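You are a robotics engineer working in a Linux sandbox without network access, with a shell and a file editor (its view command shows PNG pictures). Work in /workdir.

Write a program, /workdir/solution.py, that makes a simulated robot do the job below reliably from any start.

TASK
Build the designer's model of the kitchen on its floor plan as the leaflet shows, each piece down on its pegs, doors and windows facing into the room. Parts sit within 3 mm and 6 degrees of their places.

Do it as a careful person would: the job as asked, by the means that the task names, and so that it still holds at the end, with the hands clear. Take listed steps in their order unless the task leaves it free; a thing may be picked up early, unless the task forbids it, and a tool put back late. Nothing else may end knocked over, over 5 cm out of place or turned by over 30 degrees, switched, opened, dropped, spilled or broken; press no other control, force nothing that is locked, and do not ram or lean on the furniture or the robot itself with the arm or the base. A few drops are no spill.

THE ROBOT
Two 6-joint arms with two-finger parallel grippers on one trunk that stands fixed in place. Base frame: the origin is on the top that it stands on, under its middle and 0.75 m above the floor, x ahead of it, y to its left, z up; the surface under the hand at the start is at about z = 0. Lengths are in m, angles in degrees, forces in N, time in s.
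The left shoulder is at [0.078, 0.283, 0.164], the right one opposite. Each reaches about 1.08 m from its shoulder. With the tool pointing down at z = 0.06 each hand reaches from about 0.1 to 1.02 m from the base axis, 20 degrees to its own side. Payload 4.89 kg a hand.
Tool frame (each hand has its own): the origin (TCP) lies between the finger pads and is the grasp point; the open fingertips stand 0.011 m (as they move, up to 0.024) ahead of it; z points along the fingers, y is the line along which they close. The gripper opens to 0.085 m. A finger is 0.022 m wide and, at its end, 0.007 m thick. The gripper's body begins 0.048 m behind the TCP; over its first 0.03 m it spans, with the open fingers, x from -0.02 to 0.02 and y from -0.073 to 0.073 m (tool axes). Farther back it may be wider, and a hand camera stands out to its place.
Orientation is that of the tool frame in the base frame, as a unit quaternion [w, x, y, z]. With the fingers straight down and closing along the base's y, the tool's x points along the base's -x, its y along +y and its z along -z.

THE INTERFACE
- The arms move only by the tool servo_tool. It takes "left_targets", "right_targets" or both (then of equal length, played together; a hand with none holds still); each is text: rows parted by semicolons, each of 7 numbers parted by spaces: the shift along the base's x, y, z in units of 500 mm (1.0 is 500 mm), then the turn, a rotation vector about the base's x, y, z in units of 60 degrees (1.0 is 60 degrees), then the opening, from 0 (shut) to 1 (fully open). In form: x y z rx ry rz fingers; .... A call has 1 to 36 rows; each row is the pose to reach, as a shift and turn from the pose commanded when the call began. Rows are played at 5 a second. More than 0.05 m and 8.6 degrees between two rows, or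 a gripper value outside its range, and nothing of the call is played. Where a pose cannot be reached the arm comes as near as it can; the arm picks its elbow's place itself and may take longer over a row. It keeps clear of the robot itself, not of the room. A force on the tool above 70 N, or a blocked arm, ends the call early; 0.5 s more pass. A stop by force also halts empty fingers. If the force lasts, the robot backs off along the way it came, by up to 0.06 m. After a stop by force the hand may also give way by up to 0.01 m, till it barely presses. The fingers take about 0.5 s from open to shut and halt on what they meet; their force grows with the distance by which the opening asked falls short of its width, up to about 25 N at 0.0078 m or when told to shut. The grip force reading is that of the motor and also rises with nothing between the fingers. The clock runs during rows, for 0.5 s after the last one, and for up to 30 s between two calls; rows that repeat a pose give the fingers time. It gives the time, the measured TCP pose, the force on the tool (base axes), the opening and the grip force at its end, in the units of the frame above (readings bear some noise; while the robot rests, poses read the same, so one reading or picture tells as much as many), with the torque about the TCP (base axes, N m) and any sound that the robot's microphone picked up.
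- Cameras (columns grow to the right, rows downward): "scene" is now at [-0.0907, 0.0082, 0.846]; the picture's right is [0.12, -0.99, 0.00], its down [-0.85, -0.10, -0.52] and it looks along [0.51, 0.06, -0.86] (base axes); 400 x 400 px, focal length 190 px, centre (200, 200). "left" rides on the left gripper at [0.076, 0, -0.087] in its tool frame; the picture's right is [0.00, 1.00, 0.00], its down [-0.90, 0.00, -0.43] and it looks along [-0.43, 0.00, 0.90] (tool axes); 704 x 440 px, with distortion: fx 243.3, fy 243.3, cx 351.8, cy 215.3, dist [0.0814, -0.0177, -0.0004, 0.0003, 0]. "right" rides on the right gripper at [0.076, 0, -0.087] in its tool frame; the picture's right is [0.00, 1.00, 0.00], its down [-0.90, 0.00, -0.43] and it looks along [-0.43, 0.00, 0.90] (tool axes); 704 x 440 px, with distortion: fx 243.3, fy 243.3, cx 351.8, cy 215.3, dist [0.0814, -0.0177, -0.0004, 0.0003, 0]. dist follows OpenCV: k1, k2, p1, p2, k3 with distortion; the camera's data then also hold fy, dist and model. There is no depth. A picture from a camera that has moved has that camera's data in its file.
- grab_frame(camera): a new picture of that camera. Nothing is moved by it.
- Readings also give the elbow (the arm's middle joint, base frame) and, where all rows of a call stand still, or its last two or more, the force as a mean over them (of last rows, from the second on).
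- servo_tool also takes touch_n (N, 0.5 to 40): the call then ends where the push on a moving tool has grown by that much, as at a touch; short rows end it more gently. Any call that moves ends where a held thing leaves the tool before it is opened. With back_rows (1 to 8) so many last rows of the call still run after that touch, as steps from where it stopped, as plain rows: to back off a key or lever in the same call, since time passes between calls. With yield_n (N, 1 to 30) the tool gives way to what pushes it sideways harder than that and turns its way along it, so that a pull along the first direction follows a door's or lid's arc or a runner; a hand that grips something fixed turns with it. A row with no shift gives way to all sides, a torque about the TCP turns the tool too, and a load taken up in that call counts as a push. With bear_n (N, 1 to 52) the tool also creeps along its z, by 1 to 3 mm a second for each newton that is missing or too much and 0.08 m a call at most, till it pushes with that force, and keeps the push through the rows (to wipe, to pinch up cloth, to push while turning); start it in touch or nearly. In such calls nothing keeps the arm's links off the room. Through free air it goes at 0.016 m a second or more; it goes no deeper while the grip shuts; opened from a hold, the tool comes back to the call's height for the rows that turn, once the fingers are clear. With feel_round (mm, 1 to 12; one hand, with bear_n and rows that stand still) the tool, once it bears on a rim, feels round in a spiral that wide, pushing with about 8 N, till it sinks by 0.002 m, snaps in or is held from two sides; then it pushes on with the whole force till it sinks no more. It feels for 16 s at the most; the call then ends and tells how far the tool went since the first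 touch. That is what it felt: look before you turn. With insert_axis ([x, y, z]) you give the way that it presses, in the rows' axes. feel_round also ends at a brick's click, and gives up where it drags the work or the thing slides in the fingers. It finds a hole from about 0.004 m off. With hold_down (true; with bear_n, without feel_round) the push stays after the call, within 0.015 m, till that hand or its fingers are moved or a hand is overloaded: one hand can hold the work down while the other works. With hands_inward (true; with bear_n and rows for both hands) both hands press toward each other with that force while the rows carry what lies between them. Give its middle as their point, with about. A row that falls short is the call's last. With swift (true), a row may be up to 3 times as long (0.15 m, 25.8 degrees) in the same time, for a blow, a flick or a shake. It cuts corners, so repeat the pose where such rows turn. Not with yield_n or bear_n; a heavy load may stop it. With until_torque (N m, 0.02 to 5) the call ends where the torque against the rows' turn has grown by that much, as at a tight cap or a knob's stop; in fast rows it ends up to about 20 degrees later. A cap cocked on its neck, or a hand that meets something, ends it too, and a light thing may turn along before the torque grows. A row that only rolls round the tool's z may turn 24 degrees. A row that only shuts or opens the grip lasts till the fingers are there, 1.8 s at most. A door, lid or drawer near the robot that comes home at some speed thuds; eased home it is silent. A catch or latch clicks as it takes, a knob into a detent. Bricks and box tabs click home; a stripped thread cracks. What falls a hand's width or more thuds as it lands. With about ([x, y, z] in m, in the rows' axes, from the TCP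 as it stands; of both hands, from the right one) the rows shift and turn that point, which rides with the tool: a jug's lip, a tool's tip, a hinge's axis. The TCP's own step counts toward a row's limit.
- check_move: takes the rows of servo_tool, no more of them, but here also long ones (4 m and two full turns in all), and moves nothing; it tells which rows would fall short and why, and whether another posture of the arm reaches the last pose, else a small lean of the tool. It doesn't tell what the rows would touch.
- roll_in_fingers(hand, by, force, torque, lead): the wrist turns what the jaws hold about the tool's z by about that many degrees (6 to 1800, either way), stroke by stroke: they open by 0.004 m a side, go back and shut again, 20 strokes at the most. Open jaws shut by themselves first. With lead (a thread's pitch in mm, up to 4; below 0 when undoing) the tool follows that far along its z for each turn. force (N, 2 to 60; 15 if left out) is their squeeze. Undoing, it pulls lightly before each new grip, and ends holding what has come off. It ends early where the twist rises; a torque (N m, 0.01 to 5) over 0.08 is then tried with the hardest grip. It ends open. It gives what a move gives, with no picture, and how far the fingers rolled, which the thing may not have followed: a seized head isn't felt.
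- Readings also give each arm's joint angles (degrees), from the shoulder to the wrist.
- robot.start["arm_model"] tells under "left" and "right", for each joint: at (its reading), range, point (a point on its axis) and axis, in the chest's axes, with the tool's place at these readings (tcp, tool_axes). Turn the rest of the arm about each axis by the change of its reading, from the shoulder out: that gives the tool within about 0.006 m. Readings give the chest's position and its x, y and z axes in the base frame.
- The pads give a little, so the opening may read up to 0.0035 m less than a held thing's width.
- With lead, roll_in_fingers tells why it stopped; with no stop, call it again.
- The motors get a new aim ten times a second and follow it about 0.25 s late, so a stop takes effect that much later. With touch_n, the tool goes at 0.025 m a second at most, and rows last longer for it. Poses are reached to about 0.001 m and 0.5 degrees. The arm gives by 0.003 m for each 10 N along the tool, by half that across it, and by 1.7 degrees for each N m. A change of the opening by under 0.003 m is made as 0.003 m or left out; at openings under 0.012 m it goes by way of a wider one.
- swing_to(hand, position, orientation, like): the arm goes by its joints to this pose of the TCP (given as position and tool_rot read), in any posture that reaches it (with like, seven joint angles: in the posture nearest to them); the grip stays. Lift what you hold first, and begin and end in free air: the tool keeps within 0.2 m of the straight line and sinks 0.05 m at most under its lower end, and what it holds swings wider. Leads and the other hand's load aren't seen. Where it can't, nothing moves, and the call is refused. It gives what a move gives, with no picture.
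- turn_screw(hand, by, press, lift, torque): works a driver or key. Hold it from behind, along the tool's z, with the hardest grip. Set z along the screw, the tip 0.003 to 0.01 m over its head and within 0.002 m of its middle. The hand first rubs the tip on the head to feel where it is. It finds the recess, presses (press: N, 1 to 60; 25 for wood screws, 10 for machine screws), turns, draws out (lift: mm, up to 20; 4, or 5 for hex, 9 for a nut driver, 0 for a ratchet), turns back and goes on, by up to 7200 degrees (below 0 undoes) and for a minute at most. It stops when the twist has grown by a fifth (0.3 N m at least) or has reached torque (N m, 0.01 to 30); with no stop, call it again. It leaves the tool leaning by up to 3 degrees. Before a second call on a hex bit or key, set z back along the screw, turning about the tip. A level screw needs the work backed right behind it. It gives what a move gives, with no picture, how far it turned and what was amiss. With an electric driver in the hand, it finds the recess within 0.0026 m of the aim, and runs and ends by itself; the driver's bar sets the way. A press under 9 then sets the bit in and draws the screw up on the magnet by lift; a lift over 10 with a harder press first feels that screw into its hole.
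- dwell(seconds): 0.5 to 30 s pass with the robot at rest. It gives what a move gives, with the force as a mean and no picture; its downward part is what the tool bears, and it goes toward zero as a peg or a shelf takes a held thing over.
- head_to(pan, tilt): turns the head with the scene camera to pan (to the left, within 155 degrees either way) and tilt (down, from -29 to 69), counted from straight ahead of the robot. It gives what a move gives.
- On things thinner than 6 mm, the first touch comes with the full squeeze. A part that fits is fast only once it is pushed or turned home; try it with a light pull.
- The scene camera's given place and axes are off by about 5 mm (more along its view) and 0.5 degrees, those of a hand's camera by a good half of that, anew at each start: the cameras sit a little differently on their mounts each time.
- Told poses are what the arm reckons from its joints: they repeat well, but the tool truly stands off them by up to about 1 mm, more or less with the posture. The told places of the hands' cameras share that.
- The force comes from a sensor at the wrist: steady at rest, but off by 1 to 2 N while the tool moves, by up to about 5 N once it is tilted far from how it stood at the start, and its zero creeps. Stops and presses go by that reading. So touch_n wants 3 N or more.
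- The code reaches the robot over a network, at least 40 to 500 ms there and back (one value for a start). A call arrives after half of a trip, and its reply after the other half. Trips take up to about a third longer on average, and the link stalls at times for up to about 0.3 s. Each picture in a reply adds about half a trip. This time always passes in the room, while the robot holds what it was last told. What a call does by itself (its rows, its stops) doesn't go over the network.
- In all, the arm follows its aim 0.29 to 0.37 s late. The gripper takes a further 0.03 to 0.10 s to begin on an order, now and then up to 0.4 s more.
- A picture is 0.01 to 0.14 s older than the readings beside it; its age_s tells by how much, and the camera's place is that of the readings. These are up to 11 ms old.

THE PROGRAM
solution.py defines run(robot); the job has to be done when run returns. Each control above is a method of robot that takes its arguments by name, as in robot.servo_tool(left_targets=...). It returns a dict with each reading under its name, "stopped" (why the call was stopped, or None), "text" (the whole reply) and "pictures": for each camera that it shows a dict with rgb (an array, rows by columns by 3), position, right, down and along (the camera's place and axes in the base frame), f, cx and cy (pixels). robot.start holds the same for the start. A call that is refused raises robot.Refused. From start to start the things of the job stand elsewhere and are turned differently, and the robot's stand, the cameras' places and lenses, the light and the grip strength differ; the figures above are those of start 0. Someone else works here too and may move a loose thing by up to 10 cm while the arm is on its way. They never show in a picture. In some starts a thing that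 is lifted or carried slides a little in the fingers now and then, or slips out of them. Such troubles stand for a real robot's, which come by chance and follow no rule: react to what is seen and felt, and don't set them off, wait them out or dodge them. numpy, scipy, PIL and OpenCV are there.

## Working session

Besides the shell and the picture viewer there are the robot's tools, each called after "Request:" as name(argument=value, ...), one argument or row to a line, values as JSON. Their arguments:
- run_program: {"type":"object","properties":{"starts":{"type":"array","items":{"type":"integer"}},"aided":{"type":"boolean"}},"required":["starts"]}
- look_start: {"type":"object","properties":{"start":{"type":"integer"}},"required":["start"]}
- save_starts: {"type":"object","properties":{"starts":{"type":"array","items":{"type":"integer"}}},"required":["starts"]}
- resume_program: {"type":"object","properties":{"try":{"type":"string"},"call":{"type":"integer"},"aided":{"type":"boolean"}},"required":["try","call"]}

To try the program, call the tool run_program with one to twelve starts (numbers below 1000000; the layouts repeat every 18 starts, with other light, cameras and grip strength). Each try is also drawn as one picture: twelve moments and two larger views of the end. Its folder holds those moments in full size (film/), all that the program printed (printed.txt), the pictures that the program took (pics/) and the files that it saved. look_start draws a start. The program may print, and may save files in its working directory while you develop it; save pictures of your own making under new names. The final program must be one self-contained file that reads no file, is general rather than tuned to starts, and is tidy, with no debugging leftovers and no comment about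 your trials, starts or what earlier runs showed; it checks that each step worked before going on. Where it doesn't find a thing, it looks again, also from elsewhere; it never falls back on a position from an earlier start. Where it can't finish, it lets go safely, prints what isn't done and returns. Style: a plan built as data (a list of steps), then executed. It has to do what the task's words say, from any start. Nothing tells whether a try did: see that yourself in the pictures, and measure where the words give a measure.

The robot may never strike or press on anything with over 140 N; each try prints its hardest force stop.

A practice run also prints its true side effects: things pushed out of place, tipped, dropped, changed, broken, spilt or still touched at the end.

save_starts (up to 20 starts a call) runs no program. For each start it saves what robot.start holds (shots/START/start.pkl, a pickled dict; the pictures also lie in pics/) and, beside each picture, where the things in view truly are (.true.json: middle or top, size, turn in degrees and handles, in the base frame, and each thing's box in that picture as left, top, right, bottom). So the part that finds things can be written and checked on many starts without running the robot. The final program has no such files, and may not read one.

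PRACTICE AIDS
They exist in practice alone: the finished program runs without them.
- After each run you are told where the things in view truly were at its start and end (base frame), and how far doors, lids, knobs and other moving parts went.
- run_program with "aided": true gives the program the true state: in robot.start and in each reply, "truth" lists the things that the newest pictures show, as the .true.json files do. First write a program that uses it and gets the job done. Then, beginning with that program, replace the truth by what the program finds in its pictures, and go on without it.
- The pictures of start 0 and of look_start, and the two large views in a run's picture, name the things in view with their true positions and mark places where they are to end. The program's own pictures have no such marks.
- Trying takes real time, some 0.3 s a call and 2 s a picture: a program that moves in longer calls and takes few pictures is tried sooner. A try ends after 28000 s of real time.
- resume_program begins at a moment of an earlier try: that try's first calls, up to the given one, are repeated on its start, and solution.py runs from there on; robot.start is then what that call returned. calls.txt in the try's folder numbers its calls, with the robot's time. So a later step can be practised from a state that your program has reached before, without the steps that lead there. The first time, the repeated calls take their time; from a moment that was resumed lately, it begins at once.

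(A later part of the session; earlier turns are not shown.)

```bash
cd /workdir/dev; cat m_work.py
```

```text
# ----------------------------------------------------------------------------
# The work
# ----------------------------------------------------------------------------

TRIES, SAFE_HEIGHT, CARRY_PACE = 7, 0.21, 0.6
FIRST_LIFT, OVER_PEGS, ON_PEGS, HOME = 12 * MM, 8 * MM, 2.5 * MM, -1.2 * MM
NUDGES = np.array([(0, 0), (0, 0), (1, 0), (-1, 0), (0, 1), (0, -1), (1.3, 1.3), (-1.3, -1.3), (1.3, -1.3), (-1.3, 1.3)]) * MM


@dataclass(eq=False)
class Load:
    """A piece in a hand."""
    piece: Piece
    transfer: Transfer
    hold: np.ndarray         # the piece's pose in the tool's frame


def survey_poses(arm):
    """Poses from which an arm sees the plate at several yaws, and those for its side of the table."""
    side = arm.inward
    over_plate = [tool_pose((0.34, 0, 0.28), 0, 10 * Y), tool_pose((0.33, -0.02 * side, 0.19), -90 * side),
                  tool_pose((0.33, 0.02 * side, 0.19), 90 * side), tool_pose((0.27, -0.03 * side, 0.24), 180)]
    along_side = []
    for x, yaw, lean, z in ((0.25, 90, 25, 0.27), (0.42, 90, 25, 0.28), (0.58, 90, 25, 0.31),
                            (0.54, 0, 25, 0.32), (0.45, -90, 0, 0.27), (0.25, -90, 0, 0.26)):
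        y = 0.268 * x - 0.297 - WRIST_BEHIND_TCP * np.sin(np.radians(lean))
        along_side.append(tool_pose((x, side * y, z), side * yaw, -side * lean * X))
    return over_plate, along_side


def side_points(kind, frame):
    """Points on the upright sides of a piece at a pose, with their normals."""
    points, normals = [], []
    for normal in (X, Y, -X, -Y):
        across = np.cross(Z, normal) * kind.half
        for part, height in itertools.product((-0.9, 0, 0.9), (0.05, 0.6, 1.8)):
            points.append(normal * (kind.half + 0.5 * MM) + part * across + height * kind.middle)
            normals.append(normal)
    return apply(frame, points), normals @ frame[:3, :3].T


def hole_miss(kind, frame, goal):
    """How far a piece's holes are from their places, at the most."""
    return np.linalg.norm(apply(frame, kind.hole_points) - apply(goal, kind.hole_points), axis=1).max()


class Builder:
    def __init__(self, robot):
        self.robot, self.site, self.shunned = robot, None, []
        self.arms = right, left = Arm(robot, "right"), Arm(robot, "left")
        right.other, left.other = left, right

    # -- moving --------------------------------------------------------------

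    def room(self, arm, other_tool=None):
        things = self.site.things() + arm.other.cargo.at(arm.other.tool)
        return Room(arm, things, other_tool, arm.cargo, arm.width)

    def go(self, arm, goal):
        """Take a load along a low way, or an empty hand along one above all pieces."""
        if np.allclose(arm.aim, goal, atol=MM):
            return
        way = self.room(arm).way(arm.aim, goal, 0 if arm.load else SAFE_HEIGHT)
        if way is None:
            raise Trouble(f"the {arm.side} arm finds no way")
        for corner in way:
            arm.move(corner, CARRY_PACE if arm.load else 1)

    def park(self, arm, park):
        if np.linalg.norm(arm.aim[:3, 3] - park[:3, 3]) > 0.01:
            self.go(arm, park)

    # -- looking -------------------------------------------------------------

    def survey(self):
        """Find the plate, each camera's error on its mount, the leaflet and the pieces."""
        for arm in self.arms:
            arm.move(shifted(arm.aim, (0.33 - arm.aim[2, 3]) * Z))
        self.arms[1].move(tool_pose((0.5, 0.33, 0.33), 0))
        views = []
        for arm in self.arms:
            over_plate, along_side = survey_poses(arm)
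            first = [arm.look_from(tool) for tool in over_plate]
            floor, arm.mount, share = calibrate(first, spot_plate(first))
            for view in first:
                view.camera = nudged(view.told, arm.mount)
            views += first + [arm.look_from(tool) for tool in along_side]
        self.site = Site(floor, find_leaflet(views, floor)[0], views)
        self.site.detect(TABLE_SPAN, False)

    def look_at(self, points, normals, distances, earlier, but=None, lowest=0.0):
        """A picture of points that face along normals, from the best place that an arm gets to."""
        for arm in sorted(self.arms, key=lambda arm: np.linalg.norm(arm.shoulder - points.mean(0))):
            for park in arm.other.parks:
                room = self.room(arm, park)
                vantages = room.vantages(points, normals, self.site.sights(but), distances, [view.eye for view in earlier])
                for tool in itertools.islice((tool for tool in vantages if tool[2, 3] > lowest), 5):
                    if room.way(arm.aim, tool, SAFE_HEIGHT) is not None:
                        self.park(arm.other, park)
                        self.go(arm, tool)
                        view = arm.look()
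                        self.site.note(view)
                        return view
        raise Trouble("there is no place to look from")

    def search(self, spot):
        """Look round a spot for the missing pieces, however they lie."""
        points = spot * [1, 1, 0] + [(x, y, 0.03) for x in np.linspace(-0.09, 0.09, 5) for y in np.linspace(-0.09, 0.09, 5)]
        lowest, views = 0.06 + max(max(kind.size[2] * MM, 0.06) for kind in self.site.missing()), []
        for _ in range(4):
            views.append(self.look_at(points, Z, (0.24, 0.3, 0.36), views, lowest=lowest))
        self.site.detect(np.repeat(spot[:2], 2) + [-0.22, 0.22, -0.22, 0.22], True)

    def unsearched_spots(self):
        """Where a missing piece may be: at a doubtful find, or where the views show least."""
        site = self.site
        spots = np.array([(x, y, 0.02) for x in np.arange(0, 0.76, 0.05) for y in np.arange(-0.6, 0.61, 0.05)])
        spots = spots[np.min([np.linalg.norm(spots[:, :2] - arm.shoulder[:2], axis=1) for arm in self.arms], axis=0) > 0.12]
        spots = spots[site.things().distances(spots + 0.01 * Z).min(0) > 0]
        seen = sum(view.shows(view.project(spots)) * ~site.sights().hide(view.eye, spots)
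                   / ((spots - view.eye) ** 2).sum(1) for view in site.views)
        return [piece.middle for piece in site.doubtful[:2]] + list(spots[np.argsort(seen)])

    def find_missing(self, hints=()):
        searched = []
        for spot in [*hints, *self.unsearched_spots()]:
            if self.site.missing() and all(np.linalg.norm((spot - former)[:2]) > 0.15 for former in searched):
                searched.append(spot)
                self.search(spot)

    def face(self, piece):
        """Look at a piece till it is clear which way round it lies."""
        views = []
        for _ in range(5):
            face_piece(piece, self.site.views, self.site.sights(piece))
            if piece.faced:
                return
            points, normals = [], []
            for frame, face in itertools.product(lookalikes(piece), telling_faces(piece)):
                marked = face.points[face.pattern > 0.2]
                marked = marked[np.linspace(0, len(marked) - 1, 12).astype(int)] + MM * face.normal
                points += list(apply(frame, marked))
                normals += [frame[:3, :3] @ face.normal] * len(marked)
            views.append(self.look_at(np.array(points), np.array(normals), (0.15, 0.19, 0.24), views))
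        face_piece(piece, self.site.views, self.site.sights(piece))

    def confirm(self, arm, piece):
        """Make sure from where the hand stands that a piece is still in its place."""
        view = arm.look()
        fit = fit_pose(piece.kind.outline, [view], piece.pose, (3 * MM, 3 * MM, MM, 0.2, 0.2, 3), (5, 3, 2, 1.5),
                       self.site.sights(piece), piece.kind.middle)
        if fit.count > 20 and fit.share < 0.45:
            self.lose(piece, piece.middle)
        self.site.note(view)

    def lose(self, piece, spot):
        if piece in self.site.loose:
            self.site.loose.remove(piece)
        self.site.views, self.hints = [], [spot]
        raise Trouble(f"the {piece.kind.name} isn't where it was")

    def sight_load(self, arm, watched):
        """Where the load is beside the model, by the hand's own camera and, if watched, by the other's."""
        load, site, views = arm.load, self.site, [arm.look()]
        tool = site.register(views[0], arm.cargo.at(arm.tool), True) @ arm.tool
        if watched:
            views.append(arm.other.look())
            site.register(views[1], arm.cargo.at(arm.tool), False)
        across = np.abs(load.hold[1, :3]) > 0.7
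        doubts = np.r_[np.where(across, 1, 2) * MM, np.where(across, 2, 0.4)]
        fit = fit_pose(load.piece.kind.outline, views, tool @ load.hold, doubts, (7, 4, 2.5, 1.5, 1.5), site.sights(),
                       load.transfer.grip.contact)
        if fit.share < 0.4:
            raise Trouble(f"the {load.piece.kind.name} doesn't show in the hand")
        load.hold = inv(tool) @ fit.pose
        return fit

    def watch(self, arm):
        """Bring the other hand's camera to where it sees the load from the side; returns whether it got there."""
        other, kind = arm.other, arm.load.piece.kind
        points, normals = side_points(kind, arm.tool @ arm.load.hold)
        room, blockers = self.room(other), self.site.sights() + arm.body()[0]
        distances = np.array([0.13, 0.17, 0.22]) + kind.half.max() / 2
        for tool in itertools.islice(room.vantages(points, normals, blockers, distances, [apply(arm.tool, CAMERA_AT)]), 12):
            if room.way(other.aim, tool, SAFE_HEIGHT) is not None:
                self.go(other, tool)
                return True
        return False

    # -- taking and placing --------------------------------------------------

    def plan(self, piece, goals, focus):
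        """The best transfer of a piece to one of the goals for which the arms find their ways, or None."""
        things = self.site.things(piece)
        for transfer in itertools.islice(transfers(piece, goals, self.arms, things, focus, self.shunned), 12):
            arm, grip, park = transfer.arm, transfer.grip, transfer.park
            tool = piece.pose @ transfer.turn @ grip.tool
            empty, laden = self.room(arm, park), Room(arm, things, park, piece.kind.solid.at(inv(grip.tool)), grip.width)
            if (self.room(arm.other).way(arm.other.aim, park, SAFE_HEIGHT) is not None
                    and empty.way(arm.aim, empty.above(tool), SAFE_HEIGHT) is not None
                    and laden.way(shifted(tool, FIRST_LIFT * Z), laden.above(transfer.goal @ grip.tool)) is not None):
                return transfer
            self.shunned.append((arm, tool))
        return None

    def pick(self, piece, transfer):
        arm, grip, site = transfer.arm, transfer.grip, self.site

        def tool():
            return piece.pose @ transfer.turn @ grip.tool

        self.park(arm.other, transfer.park)
        arm.opening, room = transfer.opening, self.room(arm)
        hover = room.above(tool())
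        high = shifted(hover, (SAFE_HEIGHT - hover[2, 3]) * Z)
        if high[2, 3] > hover[2, 3] + 0.03 and room.passable(hover, high):
            self.go(arm, high)
            self.confirm(arm, piece)
            hover = self.room(arm).above(tool())
            arm.move(hover)
        else:
            self.go(arm, hover)
        self.confirm(arm, piece)
        if not hand_fits(tool(), (grip.width, transfer.opening), site.things(piece)):
            raise Trouble(f"the fingers have no room at the {piece.kind.name}")
        arm.move(shifted(tool(), (hover[2, 3] - tool()[2, 3]) * Z))
        arm.creep(tool(), 0.025)
        arm.set_opening(0)
        if not -4.5 * MM < arm.width - grip.width < 2 * MM:
            arm.set_opening(transfer.opening)
            raise Trouble(f"the grip on the {piece.kind.name} is amiss")
        site.loose.remove(piece)
        arm.load = Load(piece, transfer, inv(grip.tool))
        arm.move(shifted(arm.aim, FIRST_LIFT * Z), 0.1)

    def station(self, arm, goal):
        """A tool pose that holds the load near its goal, yet well clear of all things."""
        room, tool = self.room(arm), goal @ inv(arm.load.hold)
        asides = sorted(itertools.product((0, -9 * MM, 9 * MM), repeat=2), key=np.linalg.norm)
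        for rise, (x, y) in itertools.product(np.arange(16 * MM, 0.2, 4 * MM), asides):
            trial = shifted(tool, self.site.floor[:3, :3] @ (x, y, rise))
            if room.clear(trial, 4 * MM, 9 * MM):
                return trial
        raise Trouble(f"there is no room for the {arm.load.piece.kind.name}")

    def push(self, arm, home):
        """Push the load down over its pegs; returns whether they went in."""
        free = arm.force[2]
        for height in ON_PEGS, HOME:
            end = shifted(home, height * Z)
            if arm.play(arm.between(arm.aim, end, MM, 1) + [end]):
                raise Trouble(f"the {arm.side} arm was stopped over the pegs")
            if height == ON_PEGS and arm.force[2] - free > 3.5:
                return False
        return True

    def seat(self, arm, step):
        """Bring the load over its pegs and push it down on them."""
        site, kind = self.site, step.kind
        place = step.pose @ flat_pose(0, 0, 0, 30 * round(yaw_of(inv(site.floor) @ arm.load.transfer.goal) / 30))

        def home(nudge):
            fit = self.sight_load(arm, watched)
            return shifted(site.floor @ place, (*nudge, 0)) @ inv(fit.pose) @ arm.tool

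        self.go(arm, self.station(arm, site.floor @ place))
        watched = kind.half.max() > 0.1 and self.watch(arm)
        for count, nudge in enumerate(NUDGES):
            if count == 1 and not watched:
                watched = self.watch(arm)
            if count == 0:
                tool = home(nudge)
                arm.move(shifted(tool, (arm.aim[2, 3] - tool[2, 3]) * Z), 0.1)
                arm.creep(shifted(tool, OVER_PEGS * Z), 0.02)
            tool = home(nudge)
            arm.move(shifted(tool, OVER_PEGS * Z), 0.05)
            if self.push(arm, tool) and hole_miss(kind, self.sight_load(arm, watched).pose, site.floor @ place) < 2.5 * MM:
                return
            arm.move(shifted(tool, (OVER_PEGS + MM) * Z), 0.1)
        raise Trouble(f"the {kind.name} doesn't go on its pegs")

    def let_go(self, arm):
        arm.set_opening(arm.load.transfer.release)
        arm.load = None

    def withdraw(self, arm):
        arm.move(self.room(arm).above(arm.aim), 0.4)

    def check(self, arm, step):
        """Make sure that a piece has stayed on its pegs."""
        view, site = arm.look(), self.site
        site.register(view, Boxes(), True)
        others = model_outline(tuple(done for done in site.built if done is not step)).solid.at(site.floor)
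        fit = fit_pose(step.kind.outline, [view], site.floor @ step.pose, (2 * MM, 2 * MM, 2 * MM, 1, 1, 2),
                       (5, 3, 2, 1.5), others, step.kind.middle)
        return fit.share > 0.4 and hole_miss(step.kind, fit.pose, site.floor @ step.pose) < 3 * MM

    def set_down(self, arm, goal):
        """Put the load down on the bare table."""
        piece = arm.load.piece
        self.go(arm, self.station(arm, goal))
        tool = goal @ inv(arm.load.hold)
        arm.move(shifted(tool, (arm.aim[2, 3] - tool[2, 3]) * Z), 0.2)
        arm.play(arm.between(arm.aim, shifted(tool, -6 * MM * Z), 1.5 * MM, 1), touch_n=3)
        piece.pose = goal
        self.site.loose.append(piece)
        self.site.views = []
        self.let_go(arm)
        self.withdraw(arm)

    def restage(self, piece):
        """Move a piece to a bare spot and, if it lies, tip it toward upright."""
        kind, site = piece.kind, self.site
        for attitude in [np.eye(3)] if piece.up[2] > 0 else tips_toward_upright(piece):
            half = np.abs(attitude @ kind.half)
            resting = pose(half[2] * Z, attitude) @ pose(-kind.middle)
            spots = site.free_spots(piece, np.hypot(*half[:2]) + 0.05)[:30:5]
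            goals = [flat_pose(*spot, yaw) @ resting for spot in spots for yaw in range(0, 360, 30)]
            transfer = goals and self.plan(piece, goals, spots[0])
            if transfer:
                self.pick(piece, transfer)
                self.set_down(transfer.arm, transfer.goal)
                return
        raise Trouble(f"the {kind.name} can't be taken")

    # -- the plan's steps ----------------------------------------------------

    def mend(self):
        """After a trouble: empty the hands, lift them clear and find what is missing."""
        for arm in self.arms:
            if arm.load:
                piece = arm.load.piece
                if arm.width < arm.load.transfer.grip.width / 2:
                    self.site.views, self.hints = [], [arm.tool[:3, 3]]
                    arm.load = None
                else:
                    raise GivingUp("still holding")
            if not self.room(arm).clear(arm.aim):
                self.withdraw(arm)
        if self.site.missing():
            self.find_missing(self.hints)
        self.hints = []

    def carry_out(self, step):
        site = self.site
        for _ in range(TRIES):
            try:
                self.mend()
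                pieces = [piece for piece in site.loose if piece.kind is step.kind]
                if not pieces:
                    raise GivingUp(f"the {step.kind.name} can't be found")
                piece = min(pieces, key=lambda piece: np.linalg.norm(piece.middle - site.floor[:3, 3]))
                self.face(piece)
                goals = [site.floor @ step.pose @ flat_pose(0, 0, 0, yaw) for yaw in step.kind.free_turns]
                transfer = piece.up[2] > 0 and self.plan(piece, goals, site.floor[:3, 3])
                if not transfer:
                    self.restage(piece)
                    continue
                arm = transfer.arm
                self.pick(piece, transfer)
                self.seat(arm, step)
                self.let_go(arm)
                site.built += (step,)
                self.park(arm.other, transfer.park)
                self.withdraw(arm)
                if not self.check(arm, step):
                    print(f"The {step.kind.name} doesn't look right.")
                return
            except (Trouble, self.robot.Refused) as trouble:
                print(f"At the {step.kind.name}: {trouble}.")
        raise GivingUp(f"the {step.kind.name} isn't in its place")

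    def clear_plate(self):
        for _ in range(TRIES):
            for piece in [piece for piece in self.site.loose if self.site.on_plate(piece.middle)][:1]:
                self.face(piece)
                self.restage(piece)


class GivingUp(Exception):
    pass


def run(robot):
    builder = Builder(robot)
    builder.hints = []
    try:
        builder.survey()
        builder.mend()
        builder.clear_plate()
        for step in PLAN:
            builder.carry_out(step)
        print("The kitchen is built.")
    except (GivingUp, Trouble) as reason:
        print(f"Not done: {reason}.")
```

```bash
cd /workdir/dev; cat x_log.py rp.py dv.py ed.py dry.py; ls ../runs ../runs/014_start0 ../runs/007_start0 ../pics | head -120
```

```text
# ---- development log (not part of the final program) ----
import pickle, time, traceback
LOG, STATE = [], dict(pics=0, t=0.0, truth=None, b=None)
def say(*a): print('%6.0f' % STATE['t'], *a, flush=True)
def r1(v, k=1): return np.round(np.asarray(v, float), k).tolist()
def snap(b):
    s = b.site
    return dict(pic=STATE['pics'], t=STATE['t'], floor=s.floor, leaflet=vars(s.leaflet), racks=vars(s.racks), built=[PLAN.index(st) for st in s.built],
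        loose=[(p.kind.name, p.pose, p.tumbled) for p in s.loose],
        arms={a.side: dict(reading={k: v for k, v in a.reading.items() if k not in ('pictures', 'text', 'truth', 'arm_model')}, aim=a.aim, mount=a.mount, opening=a.opening,
            load=a.load and dict(name=a.load.piece.kind.name, hold=a.load.hold, grip=vars(a.load.transfer.grip), goal=a.load.transfer.goal)) for a in b.arms})
class Spy:
    def __init__(s, robot): s._r = robot; s.start = robot.start; s.Refused = robot.Refused
    def __getattr__(s, name):
        f = getattr(s._r, name)
        def g(**k):
            r = f(**k); STATE['t'] = r.get('time', STATE['t'])
            if name == 'grab_frame':
                STATE['pics'] += 1; STATE['truth'] = r.get('truth')
                LOG.append(('pic', k['camera'], r.get('truth'), {a.side: ({k: v for k, v in a.reading.items() if k not in ('pictures', 'text', 'truth', 'arm_model')}, a.mount) for a in STATE['b'].arms}))
            if r.get('stopped'): say('STOPPED', r['stopped'][:200])
            t = r.get('text', '')
            for w in ('thud', 'click', 'crack', 'sound'):
                if w in t: say('SOUND', t[max(0, t.index(w) - 60):t.index(w) + 80].replace('\n', ' ')); break
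            return r
        return g
def wrap_method(cls, name, before=None, after=None):
    f = getattr(cls, name)
    def g(self, *a, **k):
        if cls is Builder and self.site is not None: LOG.append((name, snap(self), [getattr(x, 'side', None) or getattr(getattr(x, 'kind', None), 'name', None) or (x if isinstance(x, (bool, np.bool_, np.ndarray)) else None) for x in a]))
        if before: before(self, *a, **k)
        r = f(self, *a, **k)
        if after: after(self, r, *a, **k)
        return r
    setattr(cls, name, g)
_fit_pose = fit_pose
FITS = []
def fit_pose(*a, **k):
    r = _fit_pose(*a, **k); FITS.append((r, a[2])); del FITS[:-60]; return r
def fs(f): return '%.2f/%d' % (f.share, f.count)
def true_of(kind, near):
    tt = [t for t in STATE['truth'] or [] if t['name'].endswith(kind.name)]
    return min(tt, key=lambda t: np.linalg.norm(t['centre'][:2] - near[:2])) if tt else None
def _pick(b, p, t):
    g = t.grip
    say('PICK', p.kind.name, t.arm.side, 'at', r1(p.middle, 3), 'yaw %.0f' % yaw_of(p.pose), 'w%.0f o%.0f' % (g.width / MM, t.opening / MM), 'contact', r1(g.contact / MM, 0), 'lean', r1(t.arm.yaw_and_lean(p.pose @ t.turn @ g.tool)[1][:2], 0))
def _picked(b, r, p, t): say('  width %.1f' % (t.arm.width / MM), 'force', r1(t.arm.force), 'torque', t.arm.reading[t.arm.side + '_torque'])
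def _confirm(b, a, p): FITS.clear(); STATE['was'] = p.pose
def _confirmed(b, r, a, p):
    t = true_of(p.kind, p.middle); d = inv(STATE['was']) @ p.pose
    say('  confirm', fs(FITS[0][0]), 'moved', r1(d[:3, 3] / MM), r1(yaw_of(d)), 'true-est', t and r1((t['centre'][:2] - p.middle[:2]) / MM))
def _sight(b, a, w): FITS.clear(); STATE['was'] = b.site.floor
def _sighted(b, fit, a, w):
    ld = a.load; k = ld.piece.kind; st = STATE['step']
    d = inv(b.site.floor @ st.pose) @ fit.pose; sl = inv(ld.hold @ pose(ld.transfer.grip.contact)) @ inv(ld.transfer.grip.tool) @ pose(ld.transfer.grip.contact); sl = inv(sl)
    sd = max(np.sqrt(np.linalg.eigvalsh((J @ fit.covariance @ J.T)[:2, :2]).max()) for h in k.hole_points for J in [np.c_[np.eye(3), np.radians(np.cross(np.eye(3), h - ld.transfer.grip.contact)).T]])
    pm = inv(STATE['was'] @ st.pose) @ b.site.floor @ st.pose
    say('  sight', ' '.join(fs(f) for f, _ in FITS[:4]), 'at', r1(d[:3, 3] / MM), r1(wrap(2 * rotvec_of(d @ flat_pose(0, 0, 0, -180 * round(yaw_of(d) / 180)))) / 2), 'slid', r1(sl[:3, 3] / MM), r1(rotvec_of(sl)), 'sd %.2f' % (sd / MM), 'plate', r1(pm[:2, 3] / MM), r1(yaw_of(pm), 2))
def _push(b, a, home): STATE['f'] = a.force
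def _pushed(b, r, a, home): say('  push', r, 'force', r1(a.force - STATE['f']), 'off', r1((a.tool[:3, 3] - a.aim[:3, 3]) / MM))
def _checked(b, r, a, st):
    f = FITS[-1][0]; d = inv(b.site.floor @ st.pose) @ f.pose
    say('  check', r, fs(FITS[-2][0]), fs(f), r1(d[:3, 3] / MM), r1(rotvec_of(d)))
def _step(b, st): STATE['step'] = st
def _surveyed(b, r): say('survey', r1(b.site.floor[:2, 3], 4), r1(yaw_of(b.site.floor), 2), 'missing', [k.name for k in b.site.missing()], [(p.kind.name[:5], int(p.share * 100)) for p in b.site.loose if p.share < 0.7])
def _searched(b, r, spot): say('search', r1(spot, 2), 'missing', [k.name for k in b.site.missing()], [(p.kind.name[:5], int(p.share * 100), r1(p.middle, 3), p.tumbled) for p in b.site.loose[-2:] + b.site.doubtful[:2]])
def _face(b, p): STATE['n'] = STATE['pics']
def _faced(b, r, p):
    t = true_of(p.kind, p.middle)
    if len(p.scores) > 1: say('face', p.kind.name, p.faced, r1(p.scores, 2), 'looks', STATE['pics'] - STATE['n'])
wrap_method(Builder, 'pick', _pick, _picked)
wrap_method(Builder, 'confirm', _confirm, _confirmed)
wrap_method(Builder, 'sight_load', _sight, _sighted)
wrap_method(Builder, 'push', _push, _pushed)
wrap_method(Builder, 'check', None, _checked)
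wrap_method(Builder, 'carry_out', _step)
wrap_method(Builder, 'survey', lambda b: STATE.update(b=b), _surveyed)
wrap_method(Builder, 'search', None, _searched)
wrap_method(Builder, 'face', _face, _faced)
wrap_method(Builder, 'watch', None, lambda b, r, a: say('  watch', r))
_run = run
def run(robot):
    t0 = time.process_time()
    try:
        _run(Spy(robot))
    except Exception:
        traceback.print_exc(); print(traceback.format_exc())
    finally:
        pickle.dump(LOG, open('log.pkl', 'wb')); say('end cpu', round(time.process_time() - t0), 'pics', STATE['pics'])
from dv import *
import util
KD={st.kind.name:st.kind for st in PLAN}
def r1(v,k=1): return np.round(np.asarray(v,float),k).tolist()
class Run:
    def __init__(s,name):
        s.dir=glob.glob(f'/workdir/runs/{name}')[0]; s.log=pickle.load(open(s.dir+'/log.pkl','rb'))
        s.files=sorted([f for f in glob.glob(s.dir+'/pics/*.png') if not os.path.basename(f).startswith('000')],key=lambda f:int(os.path.basename(f).split('_')[0]))
        s.pics=[e for e in s.log if e[0]=='pic']; s.start=pickle.load(open('/workdir/shots/0/start.pkl','rb')); s.next=0
    class Refused(Exception): pass
    def grab_frame(s,camera):
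        f=s.files[s.next]; assert camera in f,(f,camera); s.next+=1; return dict(pictures={camera:util.load(f)})
    def events(s,*names): return [e for e in s.log if e[0] in names]
    def view(s,i):
        _,cam,truth,arms=s.pics[i]; b=Builder(s); s.next=i
        for a in b.arms: a.reading,a.mount=arms[a.side]
        return [a for a in b.arms if a.side==cam][0].look()
    def truth(s,i): return s.pics[i][2]
    def restore(s,e):
        d=e[1]; b=Builder(s); s.next=d['pic']; site=b.site=Site(d['floor'],np.eye(4),[])
        site.leaflet=Boxes(**d['leaflet']); site.racks=Boxes(**d['racks']); site.built=tuple(PLAN[i] for i in d['built'])
        site.loose=[Piece(KD[n],p,tumbled=t) for n,p,t in d['loose']]
        for a in b.arms:
            x=d['arms'][a.side]; a.reading,a.aim,a.mount,a.opening=x['reading'],x['aim'],x['mount'],x['opening']
            if x['load']:
                l=x['load']; a.load=Load(Piece(KD[l['name']],np.eye(4)),Transfer(a,Grip(**l['grip']),np.eye(4),l['goal'],0,0,None),l['hold'])
        b.by={a.side:a for a in b.arms}
        return b
def overlay(v,items,centre,half=90,sc=4,g=1.0):
    c=np.clip(v.project(centre[None])[0].astype(int),half,np.array(v.rgb.shape[1::-1])-half); x0,y0=c-half
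    im=cv2.resize(gam(v.rgb[y0:y0+2*half,x0:x0+2*half].clip(0,255),g),None,fx=sc,fy=sc,interpolation=cv2.INTER_CUBIC)
    for pts,col in items:
        for p in v.project(pts):
            q=np.round((p-[x0,y0]+0.5)*sc-0.5).astype(int)
            if 0<=q[0]<im.shape[1] and 0<=q[1]<im.shape[0]: im[q[1]:q[1]+2,q[0]:q[0]+2]=col
    return im
def seen_pts(outline,v,frame,others): return apply(frame,outline.points[outline.seen(v,frame,others)])
import sys,pickle,glob,time,os
sys.path.insert(0,'/workdir/dev')
from util import sheet,gam,Image
MODS=[m for m in ['base','solid','body','view','kit','floor','face','detect','arm','plan','grip','site','work'] if os.path.exists(f'/workdir/dev/m_{m}.py')]
exec(compile(''.join(open(f'/workdir/dev/m_{m}.py').read() for m in MODS),'sol','exec'),globals())
SH={'left':np.array([0.06,0.42,0.164]),'right':np.array([0.06,-0.42,0.164])}
def tool_of(r,side):
    q=r[side+'_tool_rot']; return pose(r[side+'_position'],Rotation.from_quat([*q[1:],q[0]]).as_matrix())
def survey(s): return pickle.load(open(f'/workdir/runs/{"007" if s<9 else "008"}_start{s}/survey.pkl','rb'))
def mkview(x,mount=np.zeros(6)):
    r=x['r'];side=x['side'];other='left' if side=='right' else 'right'
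    cov=[hand_at(tool_of(r,side),r[side+'_width'])[:-2].grown(0.001),hand_at(tool_of(r,other),r[other+'_width'])]+[posture_for(SH[k],tool_of(r,k)).links for k in SH]
    v=View(x['pic'],mount,cov); v.side=side; return v
def truth(o):
    d={}
    for x in o:
        for t in x['truth'] or []: d[(t['name'].replace('model ',''),tuple(t['centre']))]=t
    return d
def draw(v,pts,col=(255,0,0),im=None,sc=2):
    if im is None: im=cv2.resize(v.rgb.astype(np.uint8),None,fx=sc,fy=sc,interpolation=cv2.INTER_CUBIC)
    for p in v.project(pts): 
        q=np.round((p+0.5)*sc-0.5).astype(int)
        if 0<=q[0]<im.shape[1] and 0<=q[1]<im.shape[0]: im[q[1]:q[1]+1+(sc>2),q[0]:q[0]+1+(sc>2)]=col
    return im
def sub(f,a,b,n=1):
    f='/workdir/dev/'+f; s=open(f).read(); assert s.count(a)>=1,(f,a); assert n==0 or s.count(a)==n,(s.count(a),a); open(f,'w').write(s.replace(a,b))
from t8 import *
import t24, traceback, copy
KD={st.kind.name:st.kind for st in PLAN}
def layout(s):
    P=[Piece(KD[p.kind.name],p.pose,faced=True) for p in t24.pieces_of(s)]
    if s==2: P.append(Piece(PANTRY,flat_pose(0.253,0.151,0.0335,-173)@pose((0,0,0),turn(90*Y))@pose(-PANTRY.middle),tumbled=True))
    if s==5: P.append(Piece(PANTRY,flat_pose(0.355,-0.577,0,30)))
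    if s==11: P.append(Piece(CROWN,flat_pose(-0.04,-0.299,0,-22)))
    if s==14: P.append(Piece(COUNTER,[flat_pose(*t['centre'][:2],0,t['yaw']) for k,t in truth(survey(s)).items() if 'counter' in k[0]][0]))
    if s==16:
        p=[q for q in P if q.kind is PATIO_WALL][0].pose; P.append(Piece(WINDOW_WALL,p@pose((0.05,0,0))))
    return P
class Fake:
    class Refused(Exception): pass
    def __init__(s):
        s.start=pickle.load(open('shots/0/start.pkl','rb')); s.r=dict(s.start); s.t=0; s.shut={}
    def servo_tool(s,left_targets=None,right_targets=None,**o):
        side='left' if left_targets else 'right'; rows=np.array([r.split() for r in (left_targets or right_targets).split(';')],float)
        assert len(rows)<=36
        d=np.diff(np.vstack([np.zeros(6),rows[:,:6]]),axis=0); assert np.linalg.norm(d[:,:3],axis=1).max()<=0.1
        R=Rotation.from_rotvec(np.radians(60*np.vstack([np.zeros(3),rows[:,3:6]]))); assert np.degrees((R[1:]*R[:-1].inv()).magnitude()).max()<8.6
        T=tool_of(s.r,side); T=pose(T[:3,3]+rows[-1,:3]*0.5,turn(rows[-1,3:6]*60)@T[:3,:3]); q=Rotation.from_matrix(T[:3,:3]).as_quat()
        s.r=dict(s.r); s.r[side+'_position']=T[:3,3]; s.r[side+'_tool_rot']=[q[3],*q[:3]]; s.r[side+'_width']=max(rows[-1,6]*0.085,s.shut.get(side,0) if rows[-1,6]==0 else 0)
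        s.t+=len(rows)/5+0.8; return s.r
class Dummy: pass
def look(self):
    v=Dummy(); v.eye=apply(self.tool,CAMERA_AT); self.robot.t+=0.5; return v
Arm.look=look
Site.note=lambda s,v:None
class Dry(Builder):
    def survey(self):
        s=self.s; self.site=site=Site(CAL[s]['F'],CAL[s]['B'],[]); site.loose=layout(s)
        for p in site.loose:
            if p.kind.racked:
                x, y = (127, 26) if p.kind.size[0] > p.kind.size[1] else (26, 127)
                site.racks += Boxes.spanning((-x, x, -y, y, -RACK_TOP / MM, PEG)).at(p.pose)
        for a in self.arms: a.move(survey_poses(a)[1][-1])
    def face(self,p): pass
    def confirm(self,a,p): pass
    def sight_load(self,arm,w): return Fit(arm.tool@arm.load.hold,None,1,100)
    def check(self,a,s): return True
    def watch(self,arm):
        r=super().watch(arm)
        if not r: print('   no watch')
        return r
    def pick(self,p,t):
        self.robot.shut[t.arm.side]=t.grip.width; g=t.grip
        lean=lambda f:np.degrees(np.arccos(np.clip(-(f@g.tool)[2,2],-1,1)))
        m=g.merit(p.kind,(p.pose,t.goal))
        if VERB or (m<0.3 and p.kind is not HUTCH_WALL) or t.opening-g.width<0.009 or t.arm.shoulder[1]*p.middle[1]<0: print('  ',p.kind.name,t.arm.side,'w%.0f o%.0f'%(g.width/MM,t.opening/MM),'contact',(g.contact/MM).round(),'spread %.1f'%(g.spread/MM),'lean %.0f %.0f'%(lean(p.pose),lean(t.goal)),'merit %.2f'%m,'park',[k for k,q in enumerate(t.arm.other.parks) if q is t.park],'shun',len(self.shunned))
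        super().pick(p,t)
import dv; dv.TRIES=2
VERB='-v' in sys.argv
if __name__=='__main__':
  for s in [int(a) for a in sys.argv[1:] if a!='-v']:
    rb=Fake(); b=Dry(rb); b.s=s; b.hints=[]; t0=time.time(); print('layout',s,flush=True)
    try:
        b.survey(); b.clear_plate()
        for st in PLAN:
            t1=time.time(); b.carry_out(st)
            if time.time()-t1>8: print('     slow',st.kind.name,round(time.time()-t1),flush=True)
    except (GivingUp,Trouble) as e: print('  FAILED',e)
    print('  cpu',round(time.time()-t0),'robot',round(rb.t),flush=True)
../pics:
a.png
all_scene.png
b.png
c.png
leaf0.png
leaf1.png
leaf2.png
s0.png
s2.png

../runs:
002_start1
003_start0
004_start0
005_start0
006_start11
007_start0
007_start1
007_start2
007_start3
007_start4
007_start5
007_start6
007_start7
007_start8
008_start10
008_start11
008_start12
008_start13
008_start14
008_start15
008_start16
008_start17
008_start9
009_start0
010_start0
012_start0
013_start0
014_start0
014_start10
015_start4
016_start4

../runs/007_start0:
calls.txt
film.png
printed.txt
solution.py
survey.pkl

../runs/014_start0:
calls.txt
film.png
log.pkl
printed.txt
solution.py
```

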